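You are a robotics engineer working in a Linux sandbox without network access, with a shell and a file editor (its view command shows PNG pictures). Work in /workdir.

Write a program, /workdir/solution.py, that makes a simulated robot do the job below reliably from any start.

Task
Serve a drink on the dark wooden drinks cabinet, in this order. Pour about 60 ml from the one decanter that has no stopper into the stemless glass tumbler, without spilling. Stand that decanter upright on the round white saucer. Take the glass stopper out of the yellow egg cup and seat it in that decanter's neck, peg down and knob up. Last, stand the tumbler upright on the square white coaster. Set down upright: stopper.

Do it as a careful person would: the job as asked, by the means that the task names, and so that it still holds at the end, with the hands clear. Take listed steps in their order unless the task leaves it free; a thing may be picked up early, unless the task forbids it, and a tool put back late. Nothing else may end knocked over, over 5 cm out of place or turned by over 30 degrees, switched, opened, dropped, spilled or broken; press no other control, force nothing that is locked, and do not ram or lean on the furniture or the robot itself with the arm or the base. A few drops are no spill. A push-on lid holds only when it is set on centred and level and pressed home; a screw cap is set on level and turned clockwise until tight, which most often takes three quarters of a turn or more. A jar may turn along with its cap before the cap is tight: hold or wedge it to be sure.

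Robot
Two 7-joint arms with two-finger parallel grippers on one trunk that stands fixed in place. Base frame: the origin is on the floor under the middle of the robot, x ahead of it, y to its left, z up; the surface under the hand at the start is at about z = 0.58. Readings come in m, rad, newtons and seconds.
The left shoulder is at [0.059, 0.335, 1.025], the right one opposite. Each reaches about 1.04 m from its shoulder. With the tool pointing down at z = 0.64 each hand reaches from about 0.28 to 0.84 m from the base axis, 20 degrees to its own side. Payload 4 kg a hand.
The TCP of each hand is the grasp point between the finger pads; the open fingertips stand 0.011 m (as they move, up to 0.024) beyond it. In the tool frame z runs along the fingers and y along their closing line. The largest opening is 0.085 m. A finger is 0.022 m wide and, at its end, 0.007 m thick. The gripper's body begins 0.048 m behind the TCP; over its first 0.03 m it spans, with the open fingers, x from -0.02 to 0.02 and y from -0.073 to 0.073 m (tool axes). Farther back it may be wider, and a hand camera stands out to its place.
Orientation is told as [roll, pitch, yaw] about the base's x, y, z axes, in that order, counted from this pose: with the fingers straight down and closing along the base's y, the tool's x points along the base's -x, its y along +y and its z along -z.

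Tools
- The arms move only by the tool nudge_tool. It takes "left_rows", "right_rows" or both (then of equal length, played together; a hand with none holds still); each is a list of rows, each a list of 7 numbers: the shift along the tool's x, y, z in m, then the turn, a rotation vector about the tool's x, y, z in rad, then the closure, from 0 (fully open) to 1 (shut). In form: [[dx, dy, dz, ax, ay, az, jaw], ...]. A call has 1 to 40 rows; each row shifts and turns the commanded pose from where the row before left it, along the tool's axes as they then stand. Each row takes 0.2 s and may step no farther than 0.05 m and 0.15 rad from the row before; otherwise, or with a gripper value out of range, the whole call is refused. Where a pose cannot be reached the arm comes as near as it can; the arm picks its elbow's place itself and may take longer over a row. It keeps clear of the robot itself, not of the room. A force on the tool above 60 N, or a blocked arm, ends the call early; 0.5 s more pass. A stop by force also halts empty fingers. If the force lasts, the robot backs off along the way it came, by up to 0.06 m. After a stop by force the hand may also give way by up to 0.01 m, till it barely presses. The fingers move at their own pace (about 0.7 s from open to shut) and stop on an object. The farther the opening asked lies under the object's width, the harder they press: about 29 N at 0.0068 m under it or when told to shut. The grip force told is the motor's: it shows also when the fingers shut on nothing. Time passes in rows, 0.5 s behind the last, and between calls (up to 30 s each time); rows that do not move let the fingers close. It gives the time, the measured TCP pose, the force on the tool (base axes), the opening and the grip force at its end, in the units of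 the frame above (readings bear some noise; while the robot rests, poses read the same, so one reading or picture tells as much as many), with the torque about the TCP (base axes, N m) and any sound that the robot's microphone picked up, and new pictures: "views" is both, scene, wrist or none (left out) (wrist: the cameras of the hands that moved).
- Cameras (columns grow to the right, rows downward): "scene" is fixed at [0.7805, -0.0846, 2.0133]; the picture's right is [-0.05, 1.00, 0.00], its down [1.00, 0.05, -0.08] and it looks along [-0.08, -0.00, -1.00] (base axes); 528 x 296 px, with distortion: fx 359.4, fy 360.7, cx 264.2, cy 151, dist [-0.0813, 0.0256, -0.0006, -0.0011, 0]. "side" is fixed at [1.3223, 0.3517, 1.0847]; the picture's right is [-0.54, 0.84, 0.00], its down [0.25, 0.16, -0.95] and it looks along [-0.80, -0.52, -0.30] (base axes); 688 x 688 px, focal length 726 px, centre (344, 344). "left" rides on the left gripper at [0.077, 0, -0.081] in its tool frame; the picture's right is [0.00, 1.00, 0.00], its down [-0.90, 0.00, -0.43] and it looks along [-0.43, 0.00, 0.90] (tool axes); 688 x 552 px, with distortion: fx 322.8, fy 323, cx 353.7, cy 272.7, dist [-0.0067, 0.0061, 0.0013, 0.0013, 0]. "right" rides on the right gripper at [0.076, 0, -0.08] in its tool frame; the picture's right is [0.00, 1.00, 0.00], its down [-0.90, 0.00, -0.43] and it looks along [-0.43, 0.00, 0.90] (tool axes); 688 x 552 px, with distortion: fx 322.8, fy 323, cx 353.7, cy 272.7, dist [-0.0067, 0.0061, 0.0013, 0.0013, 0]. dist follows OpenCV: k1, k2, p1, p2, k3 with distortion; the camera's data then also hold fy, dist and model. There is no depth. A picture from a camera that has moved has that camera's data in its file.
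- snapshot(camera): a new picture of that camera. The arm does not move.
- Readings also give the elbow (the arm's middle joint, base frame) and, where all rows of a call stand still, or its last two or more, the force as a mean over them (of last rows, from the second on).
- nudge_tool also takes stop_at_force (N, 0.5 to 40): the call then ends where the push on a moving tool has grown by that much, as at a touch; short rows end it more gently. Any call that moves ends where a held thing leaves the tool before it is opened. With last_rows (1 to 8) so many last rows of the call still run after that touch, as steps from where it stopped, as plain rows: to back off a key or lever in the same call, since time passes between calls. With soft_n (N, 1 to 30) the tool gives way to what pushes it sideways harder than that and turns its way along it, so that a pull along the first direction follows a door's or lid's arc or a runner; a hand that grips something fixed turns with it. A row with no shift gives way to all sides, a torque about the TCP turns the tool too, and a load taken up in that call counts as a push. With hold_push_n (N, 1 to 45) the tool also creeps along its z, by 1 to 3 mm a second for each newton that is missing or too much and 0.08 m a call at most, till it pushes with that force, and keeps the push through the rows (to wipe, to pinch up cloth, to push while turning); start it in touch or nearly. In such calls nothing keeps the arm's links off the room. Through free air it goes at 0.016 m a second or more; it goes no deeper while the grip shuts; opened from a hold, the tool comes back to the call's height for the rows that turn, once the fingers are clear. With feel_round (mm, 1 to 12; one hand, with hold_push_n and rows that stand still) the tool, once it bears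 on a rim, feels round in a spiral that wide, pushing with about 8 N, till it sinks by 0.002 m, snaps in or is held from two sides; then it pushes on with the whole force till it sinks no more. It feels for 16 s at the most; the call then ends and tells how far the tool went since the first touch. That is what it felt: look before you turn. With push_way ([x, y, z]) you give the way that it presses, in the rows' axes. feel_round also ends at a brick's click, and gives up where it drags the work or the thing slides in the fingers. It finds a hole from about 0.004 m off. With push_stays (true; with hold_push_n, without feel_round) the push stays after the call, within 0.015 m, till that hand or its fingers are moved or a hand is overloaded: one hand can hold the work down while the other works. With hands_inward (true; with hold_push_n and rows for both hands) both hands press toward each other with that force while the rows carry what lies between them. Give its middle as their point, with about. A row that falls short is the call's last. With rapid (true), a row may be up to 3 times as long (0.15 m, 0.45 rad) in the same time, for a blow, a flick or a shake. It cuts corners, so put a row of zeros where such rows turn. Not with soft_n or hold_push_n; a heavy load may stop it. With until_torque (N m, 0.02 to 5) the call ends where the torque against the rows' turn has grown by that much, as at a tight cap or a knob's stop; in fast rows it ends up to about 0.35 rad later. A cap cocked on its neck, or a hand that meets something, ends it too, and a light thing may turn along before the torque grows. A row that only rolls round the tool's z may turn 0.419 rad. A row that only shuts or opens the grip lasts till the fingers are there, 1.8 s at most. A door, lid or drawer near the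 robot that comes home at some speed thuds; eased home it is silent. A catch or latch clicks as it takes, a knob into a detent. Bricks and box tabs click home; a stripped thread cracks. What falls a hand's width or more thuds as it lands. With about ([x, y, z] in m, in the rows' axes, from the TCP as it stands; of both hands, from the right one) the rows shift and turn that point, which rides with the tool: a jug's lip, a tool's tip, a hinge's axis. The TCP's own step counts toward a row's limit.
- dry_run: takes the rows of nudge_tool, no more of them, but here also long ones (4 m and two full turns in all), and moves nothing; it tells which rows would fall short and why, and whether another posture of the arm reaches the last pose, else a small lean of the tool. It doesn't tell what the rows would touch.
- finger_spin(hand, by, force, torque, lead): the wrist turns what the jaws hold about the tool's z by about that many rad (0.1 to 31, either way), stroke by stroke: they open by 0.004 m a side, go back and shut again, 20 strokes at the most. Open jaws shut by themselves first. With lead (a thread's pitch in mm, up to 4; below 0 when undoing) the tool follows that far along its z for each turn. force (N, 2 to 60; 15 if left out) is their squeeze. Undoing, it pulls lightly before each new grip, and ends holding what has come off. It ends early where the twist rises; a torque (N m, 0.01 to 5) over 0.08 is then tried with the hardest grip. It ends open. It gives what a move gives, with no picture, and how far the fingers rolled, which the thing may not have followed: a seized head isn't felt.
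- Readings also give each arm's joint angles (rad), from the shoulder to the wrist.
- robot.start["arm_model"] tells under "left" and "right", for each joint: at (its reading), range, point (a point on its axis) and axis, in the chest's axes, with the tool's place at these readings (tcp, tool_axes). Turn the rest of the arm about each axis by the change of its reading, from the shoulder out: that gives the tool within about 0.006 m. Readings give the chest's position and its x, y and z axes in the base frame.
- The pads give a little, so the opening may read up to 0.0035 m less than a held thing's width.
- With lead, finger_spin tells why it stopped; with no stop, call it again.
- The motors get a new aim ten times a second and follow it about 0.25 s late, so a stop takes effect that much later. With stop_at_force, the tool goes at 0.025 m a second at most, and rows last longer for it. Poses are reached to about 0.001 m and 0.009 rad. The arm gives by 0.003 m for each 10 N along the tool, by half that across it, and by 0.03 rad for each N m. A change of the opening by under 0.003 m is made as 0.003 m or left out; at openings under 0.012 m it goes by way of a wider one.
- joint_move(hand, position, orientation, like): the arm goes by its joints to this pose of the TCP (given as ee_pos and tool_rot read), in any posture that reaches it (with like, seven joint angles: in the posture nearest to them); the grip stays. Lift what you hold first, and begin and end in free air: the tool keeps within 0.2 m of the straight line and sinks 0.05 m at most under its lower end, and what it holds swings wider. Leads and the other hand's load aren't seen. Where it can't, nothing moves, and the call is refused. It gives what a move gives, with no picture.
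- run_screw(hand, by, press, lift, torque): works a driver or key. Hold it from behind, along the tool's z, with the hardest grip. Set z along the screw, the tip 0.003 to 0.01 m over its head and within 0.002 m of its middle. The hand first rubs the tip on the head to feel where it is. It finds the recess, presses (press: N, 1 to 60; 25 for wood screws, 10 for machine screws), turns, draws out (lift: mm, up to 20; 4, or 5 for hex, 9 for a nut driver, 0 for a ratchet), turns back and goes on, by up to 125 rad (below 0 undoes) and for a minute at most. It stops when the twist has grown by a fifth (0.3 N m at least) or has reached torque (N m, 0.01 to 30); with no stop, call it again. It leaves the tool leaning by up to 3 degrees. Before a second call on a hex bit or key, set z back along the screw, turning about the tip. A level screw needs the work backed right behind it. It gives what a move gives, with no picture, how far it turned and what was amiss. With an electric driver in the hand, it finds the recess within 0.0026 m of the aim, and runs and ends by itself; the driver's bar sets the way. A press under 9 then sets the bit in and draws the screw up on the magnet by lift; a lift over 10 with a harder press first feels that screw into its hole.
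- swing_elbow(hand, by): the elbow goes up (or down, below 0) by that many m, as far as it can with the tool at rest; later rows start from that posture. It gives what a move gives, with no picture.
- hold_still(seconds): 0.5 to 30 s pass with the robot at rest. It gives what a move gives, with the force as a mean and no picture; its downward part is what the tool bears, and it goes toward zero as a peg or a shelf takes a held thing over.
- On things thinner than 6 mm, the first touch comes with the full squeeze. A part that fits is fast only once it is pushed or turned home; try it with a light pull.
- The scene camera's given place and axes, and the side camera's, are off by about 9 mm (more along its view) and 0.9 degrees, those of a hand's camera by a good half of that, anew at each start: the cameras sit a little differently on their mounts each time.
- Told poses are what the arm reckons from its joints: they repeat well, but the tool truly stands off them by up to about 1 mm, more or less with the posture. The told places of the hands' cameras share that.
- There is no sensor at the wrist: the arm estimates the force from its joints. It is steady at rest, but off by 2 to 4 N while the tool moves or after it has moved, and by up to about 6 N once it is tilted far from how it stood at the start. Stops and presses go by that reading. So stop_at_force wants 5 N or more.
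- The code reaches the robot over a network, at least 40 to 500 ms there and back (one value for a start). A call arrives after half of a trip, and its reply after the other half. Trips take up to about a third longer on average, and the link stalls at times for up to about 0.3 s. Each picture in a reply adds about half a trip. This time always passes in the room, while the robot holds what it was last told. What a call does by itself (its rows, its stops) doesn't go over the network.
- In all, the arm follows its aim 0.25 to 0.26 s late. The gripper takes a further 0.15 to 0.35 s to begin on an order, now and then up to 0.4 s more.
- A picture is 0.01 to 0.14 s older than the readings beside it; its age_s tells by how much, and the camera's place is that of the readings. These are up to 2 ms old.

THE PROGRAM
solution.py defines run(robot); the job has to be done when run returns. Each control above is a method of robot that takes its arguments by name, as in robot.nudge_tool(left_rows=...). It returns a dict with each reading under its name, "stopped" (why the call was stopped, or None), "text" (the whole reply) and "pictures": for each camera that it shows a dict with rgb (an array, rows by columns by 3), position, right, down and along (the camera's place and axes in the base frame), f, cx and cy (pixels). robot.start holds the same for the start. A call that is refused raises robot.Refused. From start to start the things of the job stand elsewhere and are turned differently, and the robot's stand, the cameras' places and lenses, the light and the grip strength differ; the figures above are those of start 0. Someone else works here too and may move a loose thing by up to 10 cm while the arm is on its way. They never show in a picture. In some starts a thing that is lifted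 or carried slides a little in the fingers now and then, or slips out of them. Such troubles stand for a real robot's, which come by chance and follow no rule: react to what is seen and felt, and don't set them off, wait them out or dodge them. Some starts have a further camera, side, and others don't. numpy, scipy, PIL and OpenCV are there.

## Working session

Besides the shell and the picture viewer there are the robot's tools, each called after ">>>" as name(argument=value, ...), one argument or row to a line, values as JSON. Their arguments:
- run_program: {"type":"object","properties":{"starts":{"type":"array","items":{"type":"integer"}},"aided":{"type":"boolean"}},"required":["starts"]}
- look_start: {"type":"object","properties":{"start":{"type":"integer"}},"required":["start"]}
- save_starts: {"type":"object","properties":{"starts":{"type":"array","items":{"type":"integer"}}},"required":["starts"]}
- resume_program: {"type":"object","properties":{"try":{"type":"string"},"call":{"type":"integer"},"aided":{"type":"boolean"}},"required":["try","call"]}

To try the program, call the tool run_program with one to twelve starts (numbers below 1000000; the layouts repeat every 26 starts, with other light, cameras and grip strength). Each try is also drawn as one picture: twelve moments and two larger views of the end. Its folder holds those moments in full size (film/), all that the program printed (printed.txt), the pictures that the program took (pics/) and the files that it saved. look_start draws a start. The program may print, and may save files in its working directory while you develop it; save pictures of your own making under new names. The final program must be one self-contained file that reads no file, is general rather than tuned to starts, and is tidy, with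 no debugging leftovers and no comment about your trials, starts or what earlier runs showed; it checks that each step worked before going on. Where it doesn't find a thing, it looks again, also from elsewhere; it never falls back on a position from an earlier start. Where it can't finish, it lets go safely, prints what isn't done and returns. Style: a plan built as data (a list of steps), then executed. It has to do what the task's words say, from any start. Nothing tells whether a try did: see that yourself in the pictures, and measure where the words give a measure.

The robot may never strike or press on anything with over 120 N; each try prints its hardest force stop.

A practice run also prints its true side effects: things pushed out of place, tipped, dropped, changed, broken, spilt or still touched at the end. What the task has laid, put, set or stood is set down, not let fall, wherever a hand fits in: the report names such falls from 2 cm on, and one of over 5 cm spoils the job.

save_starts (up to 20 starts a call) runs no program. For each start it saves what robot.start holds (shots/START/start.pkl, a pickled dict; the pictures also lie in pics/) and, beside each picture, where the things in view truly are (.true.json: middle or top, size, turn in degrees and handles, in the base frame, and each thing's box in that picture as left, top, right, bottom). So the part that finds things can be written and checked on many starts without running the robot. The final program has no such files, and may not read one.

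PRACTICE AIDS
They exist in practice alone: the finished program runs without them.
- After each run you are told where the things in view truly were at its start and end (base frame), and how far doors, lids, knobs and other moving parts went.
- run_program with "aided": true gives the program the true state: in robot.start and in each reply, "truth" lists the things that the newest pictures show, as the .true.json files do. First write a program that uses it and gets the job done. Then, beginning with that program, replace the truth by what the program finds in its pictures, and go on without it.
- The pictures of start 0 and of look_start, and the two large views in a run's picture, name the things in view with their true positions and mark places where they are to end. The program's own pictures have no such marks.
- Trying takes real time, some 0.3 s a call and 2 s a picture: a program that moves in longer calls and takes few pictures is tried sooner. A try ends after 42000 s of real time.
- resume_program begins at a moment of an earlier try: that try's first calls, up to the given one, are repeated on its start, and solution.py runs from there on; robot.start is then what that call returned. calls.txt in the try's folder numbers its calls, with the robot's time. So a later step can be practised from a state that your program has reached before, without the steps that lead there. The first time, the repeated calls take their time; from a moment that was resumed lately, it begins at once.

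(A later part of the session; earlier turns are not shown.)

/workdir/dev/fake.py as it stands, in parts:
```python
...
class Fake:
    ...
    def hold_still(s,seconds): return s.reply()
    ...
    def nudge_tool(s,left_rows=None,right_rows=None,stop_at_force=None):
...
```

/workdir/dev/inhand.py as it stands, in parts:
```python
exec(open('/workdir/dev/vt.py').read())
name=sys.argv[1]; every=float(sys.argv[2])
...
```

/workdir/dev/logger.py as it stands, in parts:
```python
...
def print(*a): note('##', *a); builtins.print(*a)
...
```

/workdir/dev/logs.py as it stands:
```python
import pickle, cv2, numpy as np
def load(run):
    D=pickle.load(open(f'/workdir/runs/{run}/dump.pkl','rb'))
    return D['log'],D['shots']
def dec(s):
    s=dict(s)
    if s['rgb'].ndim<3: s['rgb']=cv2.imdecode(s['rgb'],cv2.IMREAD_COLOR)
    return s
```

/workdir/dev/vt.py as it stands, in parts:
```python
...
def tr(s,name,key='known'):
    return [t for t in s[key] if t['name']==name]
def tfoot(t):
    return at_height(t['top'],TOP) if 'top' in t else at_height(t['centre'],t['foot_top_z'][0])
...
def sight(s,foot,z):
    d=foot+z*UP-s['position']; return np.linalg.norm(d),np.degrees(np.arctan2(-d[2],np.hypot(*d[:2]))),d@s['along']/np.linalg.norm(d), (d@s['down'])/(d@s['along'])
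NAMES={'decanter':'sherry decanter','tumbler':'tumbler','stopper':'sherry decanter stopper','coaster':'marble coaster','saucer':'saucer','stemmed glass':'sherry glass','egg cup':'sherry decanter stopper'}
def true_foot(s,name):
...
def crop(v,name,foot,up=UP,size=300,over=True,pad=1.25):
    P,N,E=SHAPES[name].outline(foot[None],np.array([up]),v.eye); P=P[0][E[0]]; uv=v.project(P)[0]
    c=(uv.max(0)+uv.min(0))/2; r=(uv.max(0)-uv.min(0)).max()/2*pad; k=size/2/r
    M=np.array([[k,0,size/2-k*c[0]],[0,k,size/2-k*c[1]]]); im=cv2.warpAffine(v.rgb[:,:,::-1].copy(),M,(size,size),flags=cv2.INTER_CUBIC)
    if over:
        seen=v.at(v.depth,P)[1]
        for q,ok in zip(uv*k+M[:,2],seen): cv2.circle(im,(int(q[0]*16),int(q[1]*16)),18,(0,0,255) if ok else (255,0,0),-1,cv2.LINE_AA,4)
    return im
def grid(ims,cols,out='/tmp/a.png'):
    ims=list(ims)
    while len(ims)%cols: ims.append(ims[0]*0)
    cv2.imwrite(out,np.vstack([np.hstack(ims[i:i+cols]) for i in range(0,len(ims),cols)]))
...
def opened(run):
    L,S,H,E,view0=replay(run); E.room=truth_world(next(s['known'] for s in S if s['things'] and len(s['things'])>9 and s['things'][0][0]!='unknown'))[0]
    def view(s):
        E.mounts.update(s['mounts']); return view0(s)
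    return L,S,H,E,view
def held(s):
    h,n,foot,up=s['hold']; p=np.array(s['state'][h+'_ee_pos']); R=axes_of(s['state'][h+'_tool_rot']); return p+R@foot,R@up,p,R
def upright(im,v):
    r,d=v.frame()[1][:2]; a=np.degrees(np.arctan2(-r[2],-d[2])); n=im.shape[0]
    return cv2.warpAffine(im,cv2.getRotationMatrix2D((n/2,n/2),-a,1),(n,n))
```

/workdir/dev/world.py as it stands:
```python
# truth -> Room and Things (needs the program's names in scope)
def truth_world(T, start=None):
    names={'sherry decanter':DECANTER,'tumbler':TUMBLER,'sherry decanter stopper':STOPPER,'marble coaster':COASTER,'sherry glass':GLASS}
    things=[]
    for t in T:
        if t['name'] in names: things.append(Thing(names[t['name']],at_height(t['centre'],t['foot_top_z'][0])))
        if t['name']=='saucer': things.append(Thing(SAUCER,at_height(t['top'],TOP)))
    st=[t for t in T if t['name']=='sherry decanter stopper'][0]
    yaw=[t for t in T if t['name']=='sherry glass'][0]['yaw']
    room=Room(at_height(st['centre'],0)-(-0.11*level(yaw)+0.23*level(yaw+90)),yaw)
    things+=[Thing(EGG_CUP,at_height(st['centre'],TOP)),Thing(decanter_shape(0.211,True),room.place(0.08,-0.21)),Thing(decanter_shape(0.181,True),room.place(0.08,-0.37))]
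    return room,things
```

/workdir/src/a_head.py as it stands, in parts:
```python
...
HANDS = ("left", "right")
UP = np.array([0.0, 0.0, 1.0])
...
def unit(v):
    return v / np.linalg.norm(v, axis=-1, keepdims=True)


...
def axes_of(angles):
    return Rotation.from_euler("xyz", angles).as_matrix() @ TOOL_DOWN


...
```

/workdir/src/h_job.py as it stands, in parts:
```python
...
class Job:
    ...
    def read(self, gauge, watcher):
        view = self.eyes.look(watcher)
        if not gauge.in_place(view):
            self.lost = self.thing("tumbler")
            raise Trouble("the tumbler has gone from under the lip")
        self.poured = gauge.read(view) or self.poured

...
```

```bash
cd /workdir && cut -c1-170 runs/011_start30/notes.txt | grep -v "wine glass" | grep -v "^[0-9]* read"; grep " read " runs/011_start27/notes.txt | awk '{print $4,$6,$8,$10}' | tr '\n' '|'; echo; grep " read " runs/011_start26/notes.txt | awk '{print $4,$6,$8,$10}' | tr '\n' '|'; echo;  grep " read " runs/011_start30/notes.txt | awk '{print $4,$6,$8,$10}' | tr '\n' '|'
```

```text
29 find_all 9 views; egg cup(0.5 -2.2); saucer(-0.1 -1.1); coaster(1.0 -0.4); decante(0.1 -0.3); stopper; stopper; stopper(0.5 -2.2); tumbler(1.2 -1.3); stemmed; stemmed;
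31 watch NOWATCH
37 confirm decanter l fit 0.32 shift (-1.3 0.2) err (-1.2 -0.1)
40 confirm decanter l fit 0.26 shift (0.0 1.1) err (-1.2 1.0)
43 take left decanter cost 1.9 w 0.0333 f 32.4 decanter 0.00 tilt 0.0 true 0 err (0.2 0.2 -0.5) w 0.0333
47 confirm tumbler r fit 0.42 shift (-1.2 1.2) err (0.1 -0.1)
54 confirm tumbler r fit 0.35 shift (-0.6 -0.8) err (-0.5 -1.0)
57 confirm tumbler r fit 0.34 shift (-0.4 -0.8) err (-0.4 -1.0)
60 confirm tumbler r fit 0.36 shift (-0.1 -1.1) err (-0.1 -1.3)
132 confirm saucer r fit 0.68 shift (-0.1 0.6) err (-0.2 -0.5)
137 confirm saucer lr fit 0.35 shift (0.4 -0.4) err (0.1 -1.0)
137 see_in_hand decanter 0.27 tilt 2.4 true 3 err (-0.6 1.4 0.3) w 0.0329
141 confirm saucer lr fit 0.36 shift (0.2 -0.1) err (-0.0 -0.7)
141 see_in_hand decanter 0.27 tilt 0.3 true 1 err (0.3 1.1 0.7) w 0.0329
143 lower 3.4
148 confirm decanter lr fit 0.27 shift (2.9 12.3) err (3.7 7.8) tilt 4
157 confirm decanter lr fit 0.32 shift (-5.0 -1.8) err (-1.3 6.1) tilt 4
161 confirm decanter lr fit 0.31 shift (0.6 -0.1) err (-0.7 6.0) tilt 4
164 take left decanter cost 0.5 w 0.0336 f 31.5 decanter 0.00 tilt 0.0 true 2 err (1.1 0.2 -1.9) w 0.0336
167 confirm saucer r fit 0.56 shift (-0.1 0.2) err (-0.4 -1.3)
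175 confirm saucer lr fit 0.47 shift (-6.2 6.2) err (0.4 -1.1)
175 see_in_hand decanter 0.39 tilt 0.8 true 1 err (0.6 -1.4 0.9) w 0.0329
179 confirm saucer lr fit 0.49 shift (-6.2 6.4) err (0.4 -0.9)
179 see_in_hand decanter 0.39 tilt 0.3 true 2 err (0.5 -0.8 0.5) w 0.0329
181 lower 4.4
186 confirm decanter lr fit 0.31 shift (-7.0 14.6) err (-1.4 8.3) tilt 6
## stand the decanter on the saucer: the decanter is off its place
203 seek decanter err (-1.4 6.6) tilt 6
211 confirm stopper lr fit 0.50 shift (-0.1 0.8) err (0.3 -1.4)
215 confirm stopper lr fit 0.44 shift (0.0 1.7) err (0.3 0.2)
218 take left stopper cost 0.7 w 0.0395 f 32.0 stopper 0.00 tilt 0.0 true 0 err (0.3 0.3 -0.5) w 0.0395
220 watch NOWATCH
225 watch NOWATCH
229 confirm decanter ls fit 0.30 shift (2.7 -1.4) err (1.3 5.2) tilt 6
229 see_in_hand stopper 0.40 tilt 2.7 true 0 err (0.8 1.3 -0.4) w 0.0395
233 confirm decanter ls fit 0.31 shift (0.6 -2.6) err (1.9 2.6) tilt 6
233 see_in_hand stopper 0.36 tilt 0.3 true 3 err (1.3 1.4 -1.3) w 0.0395
236 lower 27.3
## seat the stopper in the decanter: the stopper did not come to rest where it should
261 seek decanter err (2.1 -2.5) tilt 6
263 watch NOWATCH
266 watch NOWATCH
270 confirm decanter ls fit 0.31 shift (0.7 -3.0) err (2.8 -5.5) tilt 6
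270 see_in_hand stopper 0.36 tilt 0.8 true 2 err (0.8 1.2 -2.0) w 0.0395
274 confirm decanter ls fit 0.28 shift (2.9 -2.8) err (5.7 -8.3) tilt 6
274 see_in_hand stopper 0.38 tilt 0.4 true 2 err (1.1 1.1 -1.3) w 0.0395
277 lower 28.3
## seat the stopper in the decanter: the stopper did not come to rest where it should
302 seek decanter err (4.3 -4.8) tilt 6
304 watch NOWATCH
307 watch NOWATCH
311 confirm decanter ls fit 0.27 shift (-0.1 -2.0) err (4.1 -6.8) tilt 6
311 see_in_hand stopper 0.35 tilt 0.8 true 2 err (1.0 1.1 -0.1) w 0.0395
315 confirm decanter ls fit 0.26 shift (-0.3 -0.4) err (3.8 -7.2) tilt 6
315 see_in_hand stopper 0.37 tilt 0.8 true 3 err (0.8 0.4 0.7) w 0.0395
318 lower 29.8
## seat the stopper in the decanter: the stopper did not come to rest where it should
342 seek decanter err (3.7 -2.6) tilt 6
344 watch NOWATCH
347 watch NOWATCH
351 confirm decanter ls fit 0.31 shift (1.0 -4.3) err (4.7 -6.9) tilt 6
351 see_in_hand stopper 0.33 tilt 5.0 true 1 err (1.4 0.9 0.1) w 0.0395
355 confirm decanter ls fit 0.28 shift (8.7 13.7) err (13.4 6.8) tilt 6
## seat the stopper in the decanter: the decanter is off its place
375 seek decanter err (4.7 -0.4) tilt 6
## seat the stopper in the decanter: joint_move was refused: it found no way there; nothing moved
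## seat the stopper in the decanter: joint_move was refused: it found no way there; nothing moved
## seat the stopper in the decanter: joint_move was refused: it found no way there; nothing moved
## seat the stopper in the decanter: joint_move was refused: it found no way there; nothing moved
378 confirm egg cup r fit 0.38 shift (-3.0 -1.2) err (-2.6 -3.4)
383 confirm egg cup lr fit 0.28 shift (0.0 0.0) err (-2.6 -3.4)
383 see_in_hand stopper 0.42 tilt 1.6 true 5 err (-0.2 1.0 -0.3) w 0.0395
387 confirm egg cup lr fit 0.29 shift (-0.1 0.0) err (-2.7 -3.4)
387 see_in_hand stopper 0.43 tilt 0.4 true 3 err (-0.1 1.2 0.7) w 0.0395
389 lower 0.4
394 confirm stopper lr fit 0.47 shift (0.4 -0.4) err (0.8 0.2)
## not done: seat the stopper in the decanter; stand the tumbler on the coaster; take the hands clear
calls 403 pictures 125 t 734.2 cpu 45
END decanter {'centre': [0.774, 0.382, 0.689], 'tilt': 6}
END tumbler {'centre': [0.55, 0.329, 0.626], 'tilt': 0}
END stopper {'centre': [0.557, 0.546, 0.651], 'tilt': 0}
END coaster {'centre': [0.526, 0.17, 0.584], 'tilt': 0}
END saucer {'top': [0.773, 0.383, 0.585]}
END egg cup {'centre': [0.56, 0.55, 0.611], 'tilt': 0}
167.5 78.9 0 72|169.6 79.8 0 73|171.7 80.7 0 74|173.9 81.6 0 75|176.0 82.5 0 76|178.1 83.4 0 76|180.3 84.3 0 77|182.4 85.2 0 78|184.5 86.1 0 79|186.7 87.0 0 80|188.8 87.9 0 81|190.9 88.8 0 82|193.1 89.7 0 83|195.3 90.6 0 83|197.4 91.5 0 84|199.5 92.4 0 85|201.7 93.3 0 86|203.8 94.2 0 87|205.9 95.1 0 87|208.1 96.0 0 88|210.2 96.9 0 89|212.4 97.8 0 90|214.7 98.7 12 91|216.8 99.3 29 91|218.9 99.7 32 92|221.0 100.1 40 92|223.2 100.3 53 93|229.4 93.3 51 86|233.7 99.1 51 91|235.8 99.4 55 91|237.9 99.6 55 91|240.1 99.9 56 92|242.2 100.1 58 92|248.4 93.1 55 85|252.7 98.9 55 91|254.9 99.2 55 91|257.0 99.5 58 91|263.4 92.5 54 84|267.9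 98.3 54 90|270.0 98.6 53 90|272.1 98.9 52 90|274.2 99.3 51 91|276.4 99.6 50 91|278.5 100.0 56 92|280.6 100.1 58 92|286.8 93.1 52 85|291.1 98.9 52 90|293.3 99.3 51 91|295.4 99.6 51 91|297.5 99.9 55 92|299.6 100.1 57 92|301.8 100.3 52 92|303.9 100.7 57 92|306.0 100.9 60 93|312.4 93.9 57 85|
161.1 78.9 0 74|163.6 79.8 0 75|165.4 80.7 0 76|167.2 81.6 0 77|168.9 82.5 0 77|170.7 83.4 0 78|172.4 84.3 0 79|174.2 85.2 0 79|176.0 86.1 0 80|177.8 87.0 0 81|179.6 87.9 0 82|181.4 88.8 0 82|183.2 89.7 0 83|184.9 90.6 0 84|186.7 91.5 0 85|188.5 92.4 0 86|190.3 93.3 0 86|192.1 94.2 0 87|193.9 95.1 0 88|195.7 96.0 0 89|197.4 96.9 0 90|199.2 97.8 15 90|200.9 98.3 15 91|202.7 99.0 25 92|204.5 99.5 34 92|206.3 99.8 34 92|208.0 100.3 48 93|209.8 100.2 64 93|215.5 93.2 61 86|
149.4 78.9 0 75|151.1 79.8 0 76|153.5 80.7 0 76|155.2 81.6 0 77|156.9 82.5 0 78|158.6 83.4 0 78|160.2 84.3 0 79|161.9 85.2 0 80|163.5 86.1 0 81|165.2 87.0 0 81|166.8 87.9 0 82|168.5 88.8 0 83|170.1 89.7 0 84|171.8 90.6 0 84|173.4 91.5 0 85|175.1 92.4 0 86|176.7 93.3 0 87|178.4 94.2 0 88|180.0 95.1 0 88|181.7 96.0 0 90|183.3 96.9 0 90|185.0 97.8 9 91|186.6 98.4 14 91|188.3 99.0 32 92|189.9 99.2 41 92|191.6 99.1 48 92|193.2 98.9 51 92|194.7 98.8 53 92|196.3 98.9 55 92|198.0 99.0 54 92|199.6 99.3 56 92|201.2 99.5 62 92|206.8 92.5 60 86|
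```

```bash
cd /workdir && cat > /tmp/t1.py <<'E'
exec(open('/workdir/dev/vt.py').read())
ims=[]
for run,calls in (('011_start27',(255,256,277,284,285,288,289,317,344,349,350)),('011_start30',(147,148,185,186,228,229))):
    L,S,H,E,view=opened(run)
    for s in S:
        if s['call'] in calls and s['camera'] in HANDS:
            v=view(s); t=tr(s,'sherry decanter')[0]; st=tr(s,'sherry decanter stopper')[0]
            c=np.array(t['centre']); foot=c-0.1005*UP
            print(run,s['call'],s['camera'],s['tag'],t['centre'],t['tilt'],np.round(sight(s,foot,0.19),2))
            im=crop(v,'decanter',foot,size=380,over=False,pad=1.1); im=upright(im,v); cv2.putText(im,str(s['call'])+s['camera'][0],(5,15),0,0.6,(0,255,255)); ims.append(im)
grid(ims,4)
E
python3 /tmp/t1.py
```

```text
011_start27 255 left put/move/stand [0.68, -0.254, 0.689] 2 [ 4.400e-01  1.499e+01  9.700e-01 -1.000e-02]
011_start27 256 right put/move/stand [0.68, -0.254, 0.689] 2 [ 0.19 22.12  1.   -0.1 ]
011_start27 277 right put/move/stand [0.68, -0.254, 0.689] 2 [ 0.53 29.56  1.    0.05]
011_start27 284 left put/move/stand [0.68, -0.254, 0.689] 2 [ 0.19 87.47  0.96  0.3 ]
011_start27 285 right put/move/stand [0.68, -0.254, 0.689] 2 [ 0.53 29.56  1.    0.05]
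011_start27 288 left put/move/stand [0.68, -0.254, 0.689] 2 [ 0.18 89.21  0.97  0.26]
011_start27 289 right put/move/stand [0.68, -0.254, 0.689] 2 [ 0.53 29.56  1.    0.05]
011_start27 317 right put/move/stand [0.68, -0.254, 0.689] 2 [ 0.53 17.65  1.   -0.05]
011_start27 344 right put/move/stand [0.68, -0.254, 0.689] 2 [ 0.54 41.22  1.   -0.  ]
011_start27 349 left put/move/stand [0.68, -0.254, 0.689] 2 [ 0.19 89.83  0.96  0.29]
011_start27 350 right put/move/stand [0.68, -0.254, 0.689] 2 [ 0.54 41.22  1.   -0.  ]
011_start30 147 left put/move/stand [0.779, 0.38, 0.689] 4 [ 0.2  21.42  0.99 -0.12]
011_start30 148 right put/move/stand [0.779, 0.38, 0.689] 4 [ 0.56 17.72  0.98  0.  ]
011_start30 185 left put/move/stand [0.774, 0.382, 0.689] 6 [ 0.18 38.65  0.99 -0.11]
011_start30 186 right put/move/stand [0.774, 0.382, 0.689] 6 [4.200e-01 2.777e+01 9.800e-01 1.000e-02]
011_start30 228 left put/move/stand [0.774, 0.382, 0.689] 6 [ 0.18 79.19  0.91  0.45]
```

View /tmp/a.png

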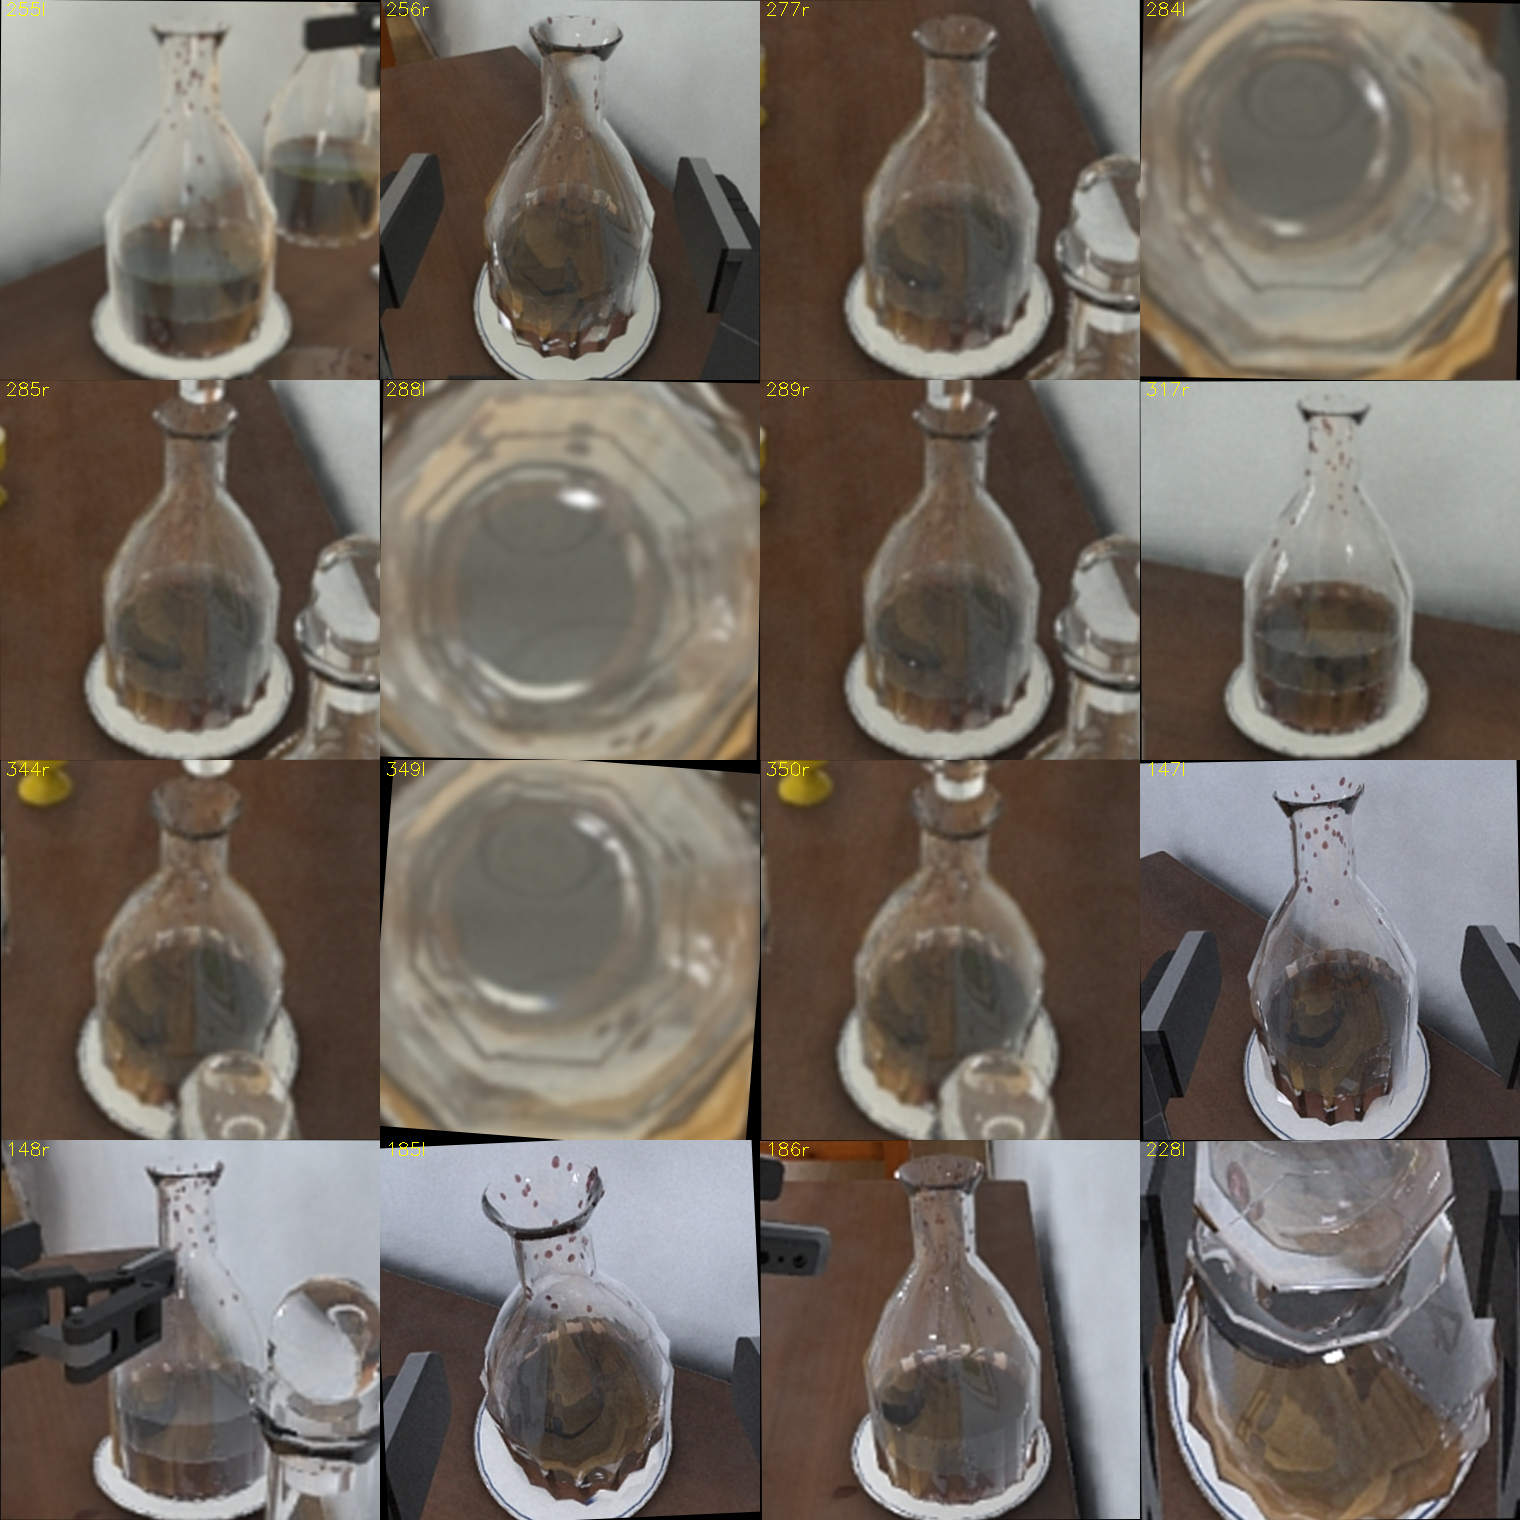

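```bash
cd /workdir && sed -n 370,386p runs/011_start30/calls.txt | cut -c1-330; grep -n -i refus runs/011_start27/calls.txt | cut -c1-330; sed -n 270,279p runs/011_start27/calls.txt | cut -c1-300
```

```text
370 677.9 s joint_move
371 682.7 s joint_move
372 683.8 s hold_still
373 683.9 s snapshot
374 685.1 s hold_still
375 685.2 s snapshot
376 692.0 s joint_move
377 693.1 s hold_still
378 693.2 s snapshot
379 698.4 s nudge_tool
380 701.2 s nudge_tool
381 702.3 s hold_still
382 702.4 s snapshot
383 702.6 s snapshot
384 703.9 s nudge_tool
385 705.0 s hold_still
386 705.1 s snapshot
270 514.9 s nudge_tool
271 518.3 s nudge_tool
272 520.4 s nudge_tool
273 523.2 s joint_move
274 525.9 s joint_move
275 527.3 s joint_move
276 528.6 s hold_still
277 529.0 s snapshot
278 530.4 s nudge_tool
279 532.0 s nudge_tool
```

```bash
cd /workdir && cat > /tmp/t2.py <<'E'
exec(open('/workdir/dev/vt.py').read())
ims=[]
for run in ('011_start26','011_start27','011_start30'):
    L,S,H,E,view=opened(run)
    R=[s for s in S if 'read' in s['tag']]
    for s in (R[18],R[-8],R[-4],R[-1]):
        v=view(s); t=tr(s,'tumbler')[0]; foot=tfoot(t)
        im=crop(v,'tumbler',foot,size=400,over=False,pad=2.3); im=upright(im,v); cv2.putText(im,run[-2:]+' '+str(s['call'])+s['camera'][0],(5,15),0,0.6,(0,255,255)); ims.append(im)
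grid(ims,4)
E
python3 /tmp/t2.py
```

```text
(no output)
```

View /tmp/a.png

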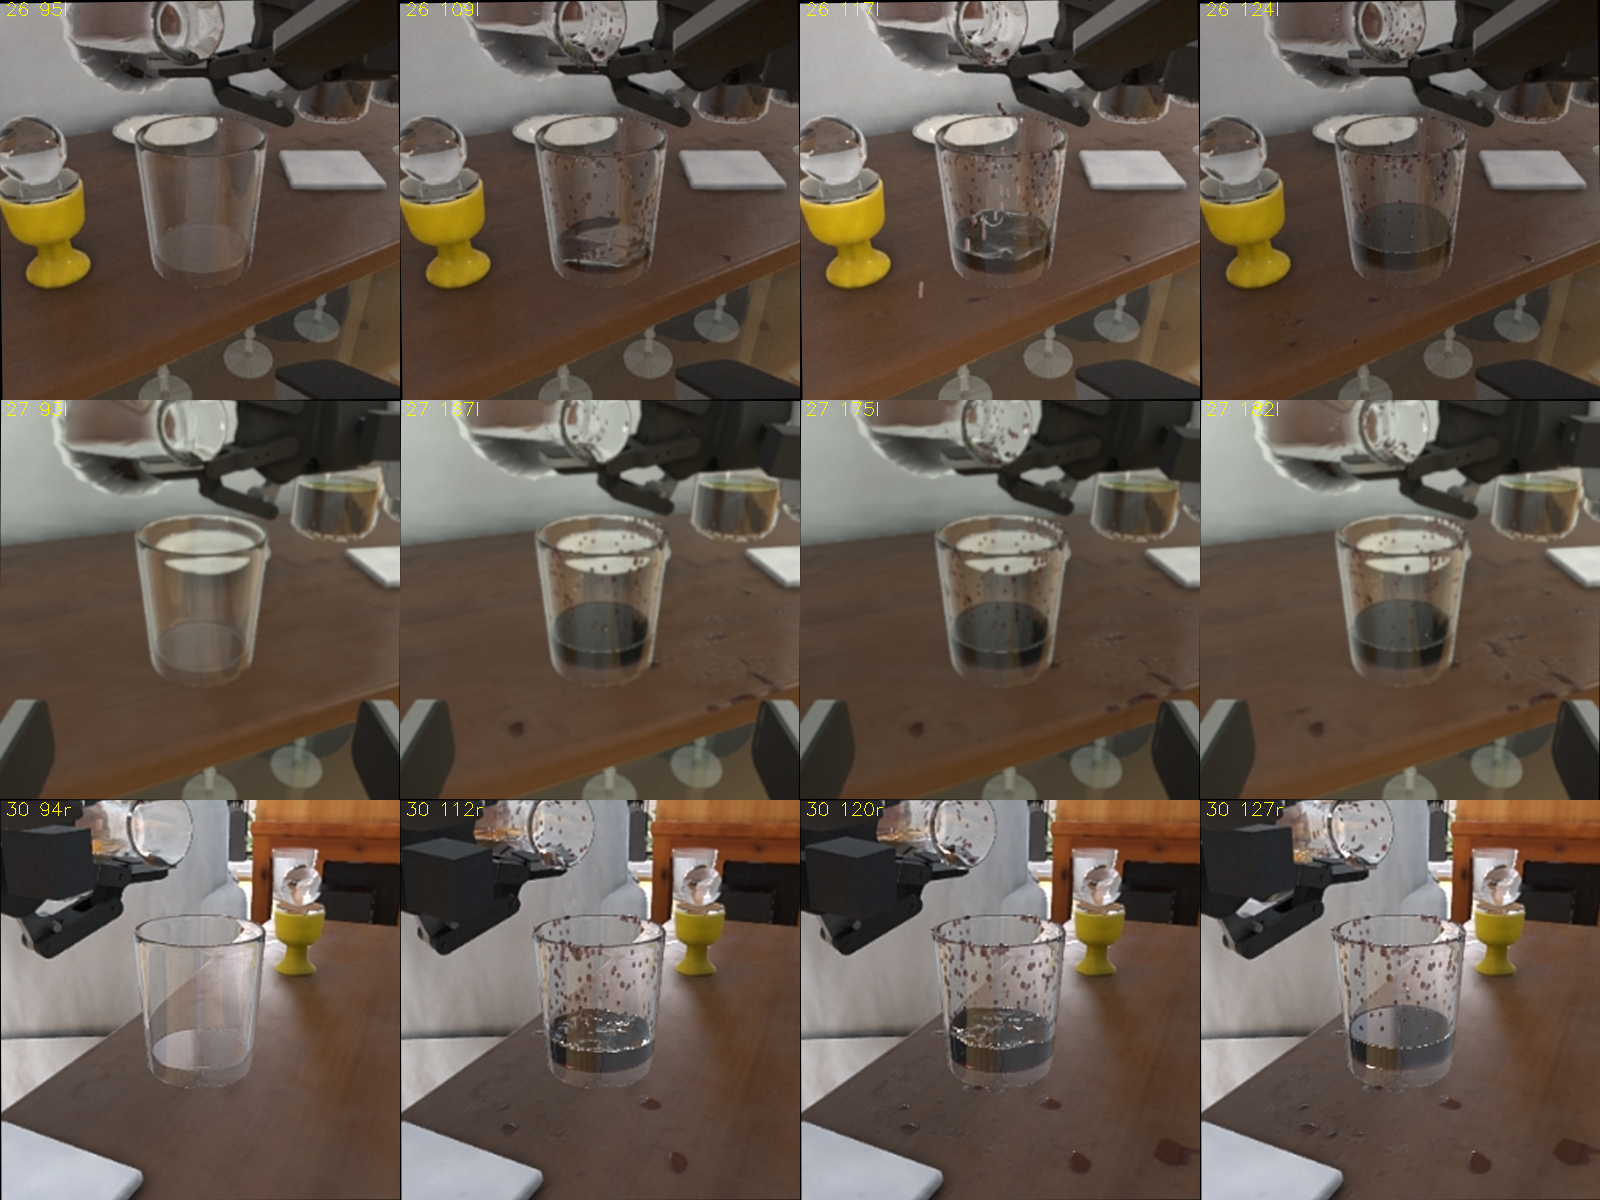

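```bash
cd /workdir && cat > /tmp/t3.py <<'E'
exec(open('/workdir/dev/vt.py').read())
ims=[]
for run in sys.argv[1:]:
    L,S,H,E,view=opened(run)
    R=[s for s in S if 'read' in s['tag']]
    a,b=view(R[0]),view(R[-1]); foot=tfoot(tr(R[0],'tumbler')[0])
    ims.append(upright(crop(b,'tumbler',foot,size=520,over=False,pad=4.2),b))
    d=(128+4*(cv2.GaussianBlur(b.rgb.astype(np.float32),(0,0),0.8)-cv2.GaussianBlur(a.rgb.astype(np.float32),(0,0),0.8))).clip(0,255).astype(np.uint8)
    b.rgb=d; ims.append(upright(crop(b,'tumbler',foot,size=520,over=False,pad=4.2),b))
grid(ims[::2]+ims[1::2],len(ims)//2)
E
python3 /tmp/t3.py 011_start26 011_start27 011_start30; ls runs/003_start0 runs/004_start0 | head -30; grep -il spil runs/*/printed.txt
```

```text
runs/003_start0:
calls.txt
dump.pkl
film
film.png
pics
printed.txt
solution.py

runs/004_start0:
calls.txt
dump.pkl
film
film.png
pics
printed.txt
solution.py
```

View /tmp/a.png

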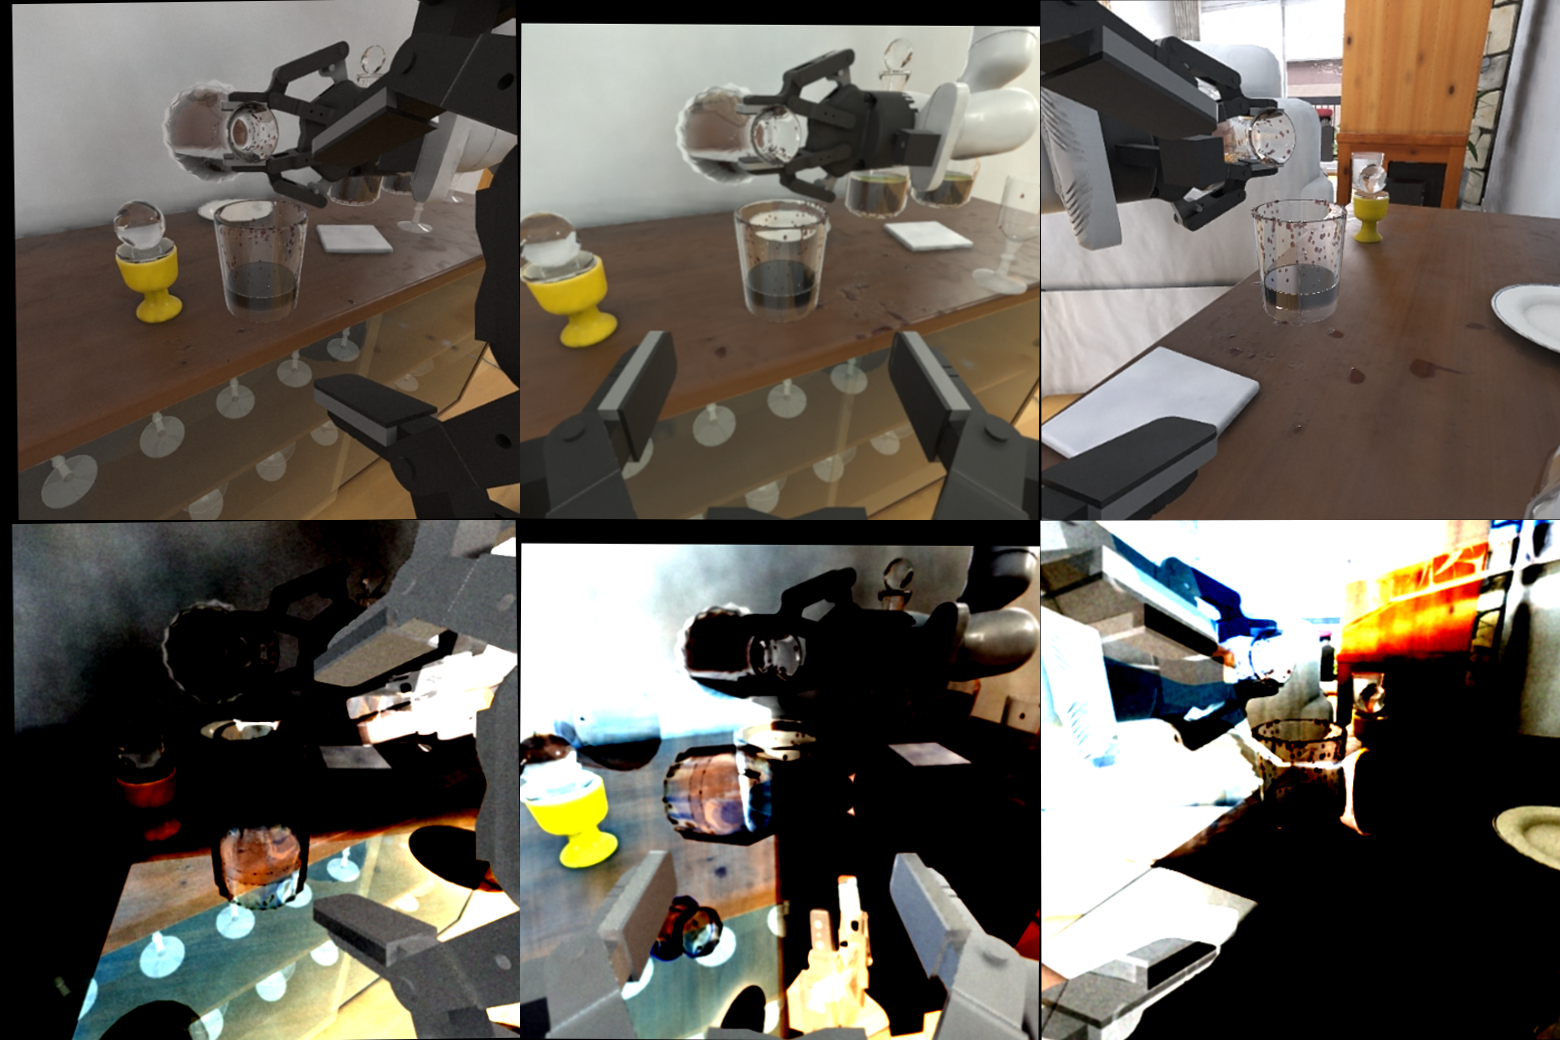

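```bash
cd /workdir && cat > /tmp/t3.py <<'E'
exec(open('/workdir/dev/vt.py').read())
ims=[]
for run,idx in (('011_start30',range(19,27)),('011_start26',range(20,28))):
    L,S,H,E,view=opened(run)
    R=[s for s in S if 'read/' in s['tag']]
    for i in idx:
        s=R[i]; b=view(s); foot=tfoot(tr(s,'tumbler')[0])
        im=upright(crop(b,'tumbler',foot+0.035*UP,size=390,over=False,pad=1.7),b); cv2.putText(im,str(s['call']),(5,15),0,0.6,(0,255,255)); ims.append(im)
    f,up,p,Rm=held(s); print(run,s['hold'],'foot',foot,'lip centre',f+0.201*up,'up',up,'tool z',Rm[:,2],'true c',tr(s,'sherry decanter')[0]['centre'])
grid(ims,4)
E
python3 /tmp/t3.py
```

```text
011_start30 ('left', 'decanter', array([-0.16991561, -0.        ,  0.01524936]), array([ 0.99623556,  0.00138694, -0.08667629])) foot [0.55  0.329 0.58 ] lip centre [0.53235165 0.32718922 0.72501425] up [ 0.8569402  -0.49114545 -0.15629983] tool z [0.42104005 0.90694824 0.013045  ] true c [0.44, 0.376, 0.733]
011_start26 ('right', 'decanter', array([-0.1614414 , -0.        ,  0.05935429]), array([ 0.94080584, -0.0057618 , -0.338897  ])) foot [ 0.658 -0.01   0.58 ] lip centre [ 0.65957037 -0.02780783  0.72528584] up [-0.66820172  0.72256679 -0.17721085] tool z [0.91739382 0.3936733  0.05839437] true c [0.727, -0.106, 0.735]
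```

View /tmp/a.png

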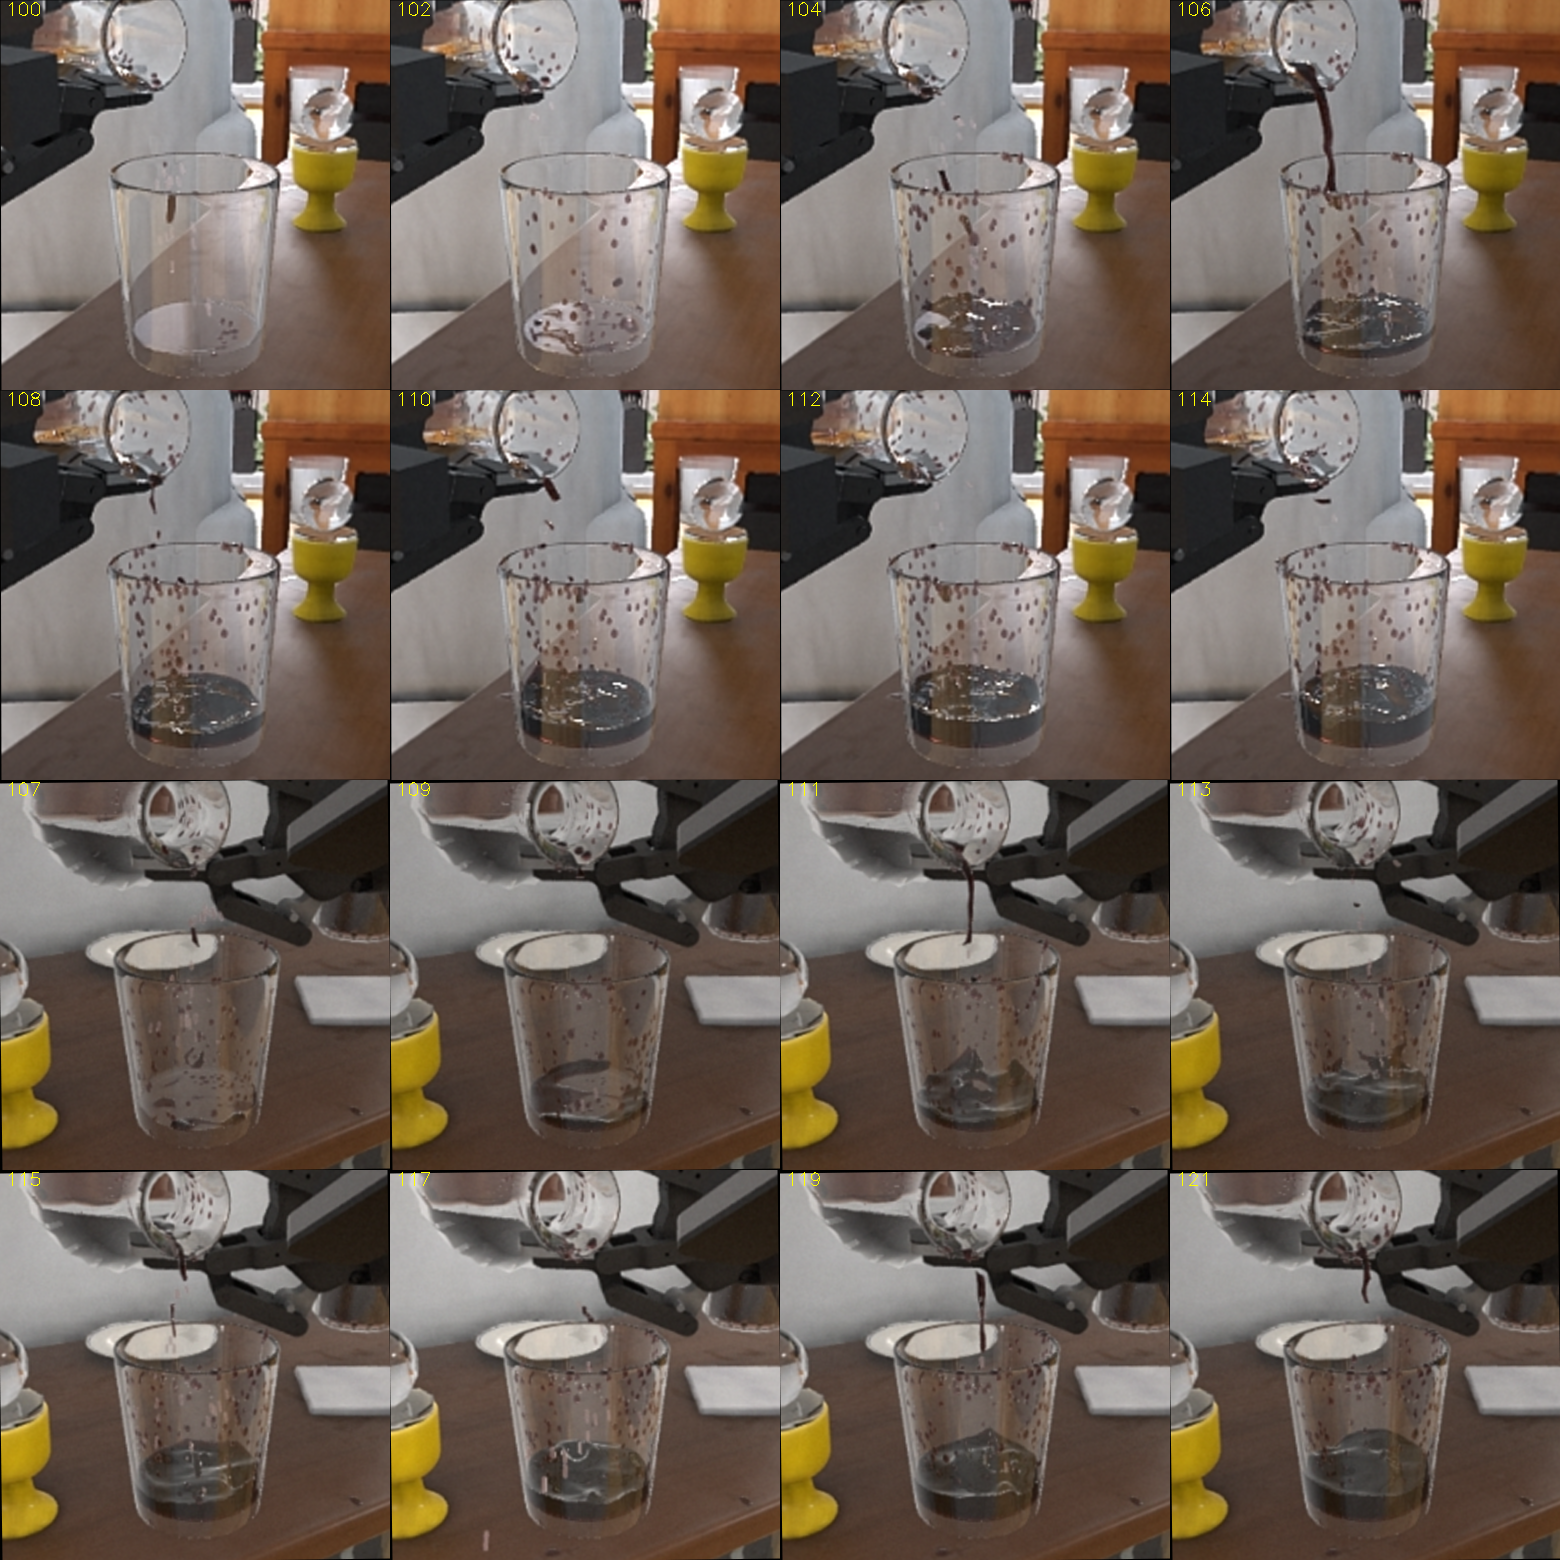

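```bash
cd /workdir && grep " read " runs/011_start30/notes.txt | sed -n 17,23p; cp solution.py /tmp/sol_keep.py; cat src/a_head.py > solution.py; cat >> solution.py <<'E'
def run(robot):
    r = robot.hold_still(seconds=0.5)
    p, R = np.array(r['left_ee_pos']), axes_of(r['left_tool_rot'])
    mouth = unit(R[:, 0] * [1, 1, 0]); s = np.sign(np.cross(UP, mouth) @ R[:, 2])
    rows = [[*map(float, 0.003 * UP @ R), 0, 0, 0, 1.0]] * 8 + [[*map(float, 0.005 * mouth @ R), 0, 0, 0, 1.0]] * 17
    robot.nudge_tool(left_rows=rows); robot.hold_still(seconds=2)
    robot.snapshot(camera='right')
    for d in (2.7, 0.9, 0.9, 0.9):
        r = robot.nudge_tool(left_rows=[[0, 0, 0, 0, 0, float(s * np.radians(d) / 3), 1.0]] * 3)
        robot.snapshot(camera='right')
    robot.nudge_tool(left_rows=[[0, 0, 0, 0, 0, float(-s * np.radians(8) / 3), 1.0]] * 3)
    robot.hold_still(seconds=2)
    robot.snapshot(camera='right')
E
```

```text
94 read t 176.7 tilt 93.3 ml 0 true 87
96 read t 178.4 tilt 94.2 ml 0 true 88
98 read t 180.0 tilt 95.1 ml 0 true 88
100 read t 181.7 tilt 96.0 ml 0 true 90
102 read t 183.3 tilt 96.9 ml 0 true 90
104 read t 185.0 tilt 97.8 ml 9 true 91
106 read t 186.6 tilt 98.4 ml 14 true 91
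```

>>> resume_program(
  try="011_start30",
  call=93,
)

```text
start 30: the program ran to its end; ended at 196 s after 15 calls; force stops 0; side effects: decanter tipped; spilled 20 ml or g; decanter is still touched; something was spilt; picture: runs/012_start30/film.png
truly, at the start (base frame, m): sherry decanter middle [0.767, 0.628, 0.681], turned -13.0 degrees; tumbler middle [0.55, 0.329, 0.626], turned 129.0 degrees; saucer top [0.78, 0.376, 0.585], turned -50.0 degrees; sherry decanter stopper middle [0.56, 0.55, 0.651], turned 0.0 degrees; marble coaster middle [0.526, 0.17, 0.584], turned -3.0 degrees; sherry glass middle [0.53, 0.068, 0.635], turned 0.0 degrees; brandy decanter stopper middle [0.75, 0.11, 0.801], turned 0.0 degrees; port decanter stopper middle [0.75, -0.05, 0.771], turned 0.0 degrees; sherry glass middle [0.6, -0.142, 0.635], turned 0.0 degrees; sherry glass middle [0.53, 0.638, 0.635], turned 0.0 degrees
truly, at the end (base frame, m): sherry decanter middle [0.514, 0.34, 0.744], turned 40.0 degrees; tumbler middle [0.55, 0.329, 0.626], turned 129.0 degrees; saucer top [0.78, 0.376, 0.585], turned -50.0 degrees; sherry decanter stopper middle [0.56, 0.55, 0.651], turned 0.0 degrees; marble coaster middle [0.526, 0.17, 0.584], turned -3.0 degrees; sherry glass middle [0.53, 0.068, 0.635], turned 0.0 degrees; brandy decanter middle [0.75, 0.11, 0.686], turned 0.0 degrees; brandy decanter stopper middle [0.75, 0.11, 0.801], turned 0.0 degrees; port decanter middle [0.75, -0.05, 0.671], turned 0.0 degrees; port decanter stopper middle [0.75, -0.05, 0.771], turned 0.0 degrees; blue-rimmed saucer middle [0.78, 0.376, 0.589], turned -50.0 degrees; sherry glass middle [0.6, -0.142, 0.635], turned 0.0 degrees; egg cup middle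 [0.56, 0.55, 0.611], turned 0.0 degrees; wine glass middle [0.61, 0.22, 0.407], turned 0.0 degrees; wine glass middle [0.61, 0.34, 0.407], turned 0.0 degrees; sherry glass middle [0.53, 0.638, 0.635], turned 0.0 degrees
```

```bash
cd /workdir && ls runs/012_start30 runs/012_start30/pics | tail -20; cat runs/012_start30/printed.txt; python3 - <<'E'
import glob,cv2,numpy as np
f=sorted(glob.glob('/workdir/runs/012_start30/pics/*right.png'))[-6:]
ims=[cv2.imread(x) for x in f]; print(f)
cv2.imwrite('/tmp/a.png',cv2.resize(np.vstack([np.hstack(ims[:3]),np.hstack(ims[3:])]),None,fx=0.8,fy=0.8))
E
```

```text
calls.txt
film
film.png
pics
printed.txt
solution.py

runs/012_start30/pics:
120_right.json
120_right.png
122_right.json
122_right.png
124_right.json
124_right.png
126_right.json
126_right.png
128_right.json
128_right.png
131_right.json
131_right.png
['/workdir/runs/012_start30/pics/120_right.png', '/workdir/runs/012_start30/pics/122_right.png', '/workdir/runs/012_start30/pics/124_right.png', '/workdir/runs/012_start30/pics/126_right.png', '/workdir/runs/012_start30/pics/128_right.png', '/workdir/runs/012_start30/pics/131_right.png']
```

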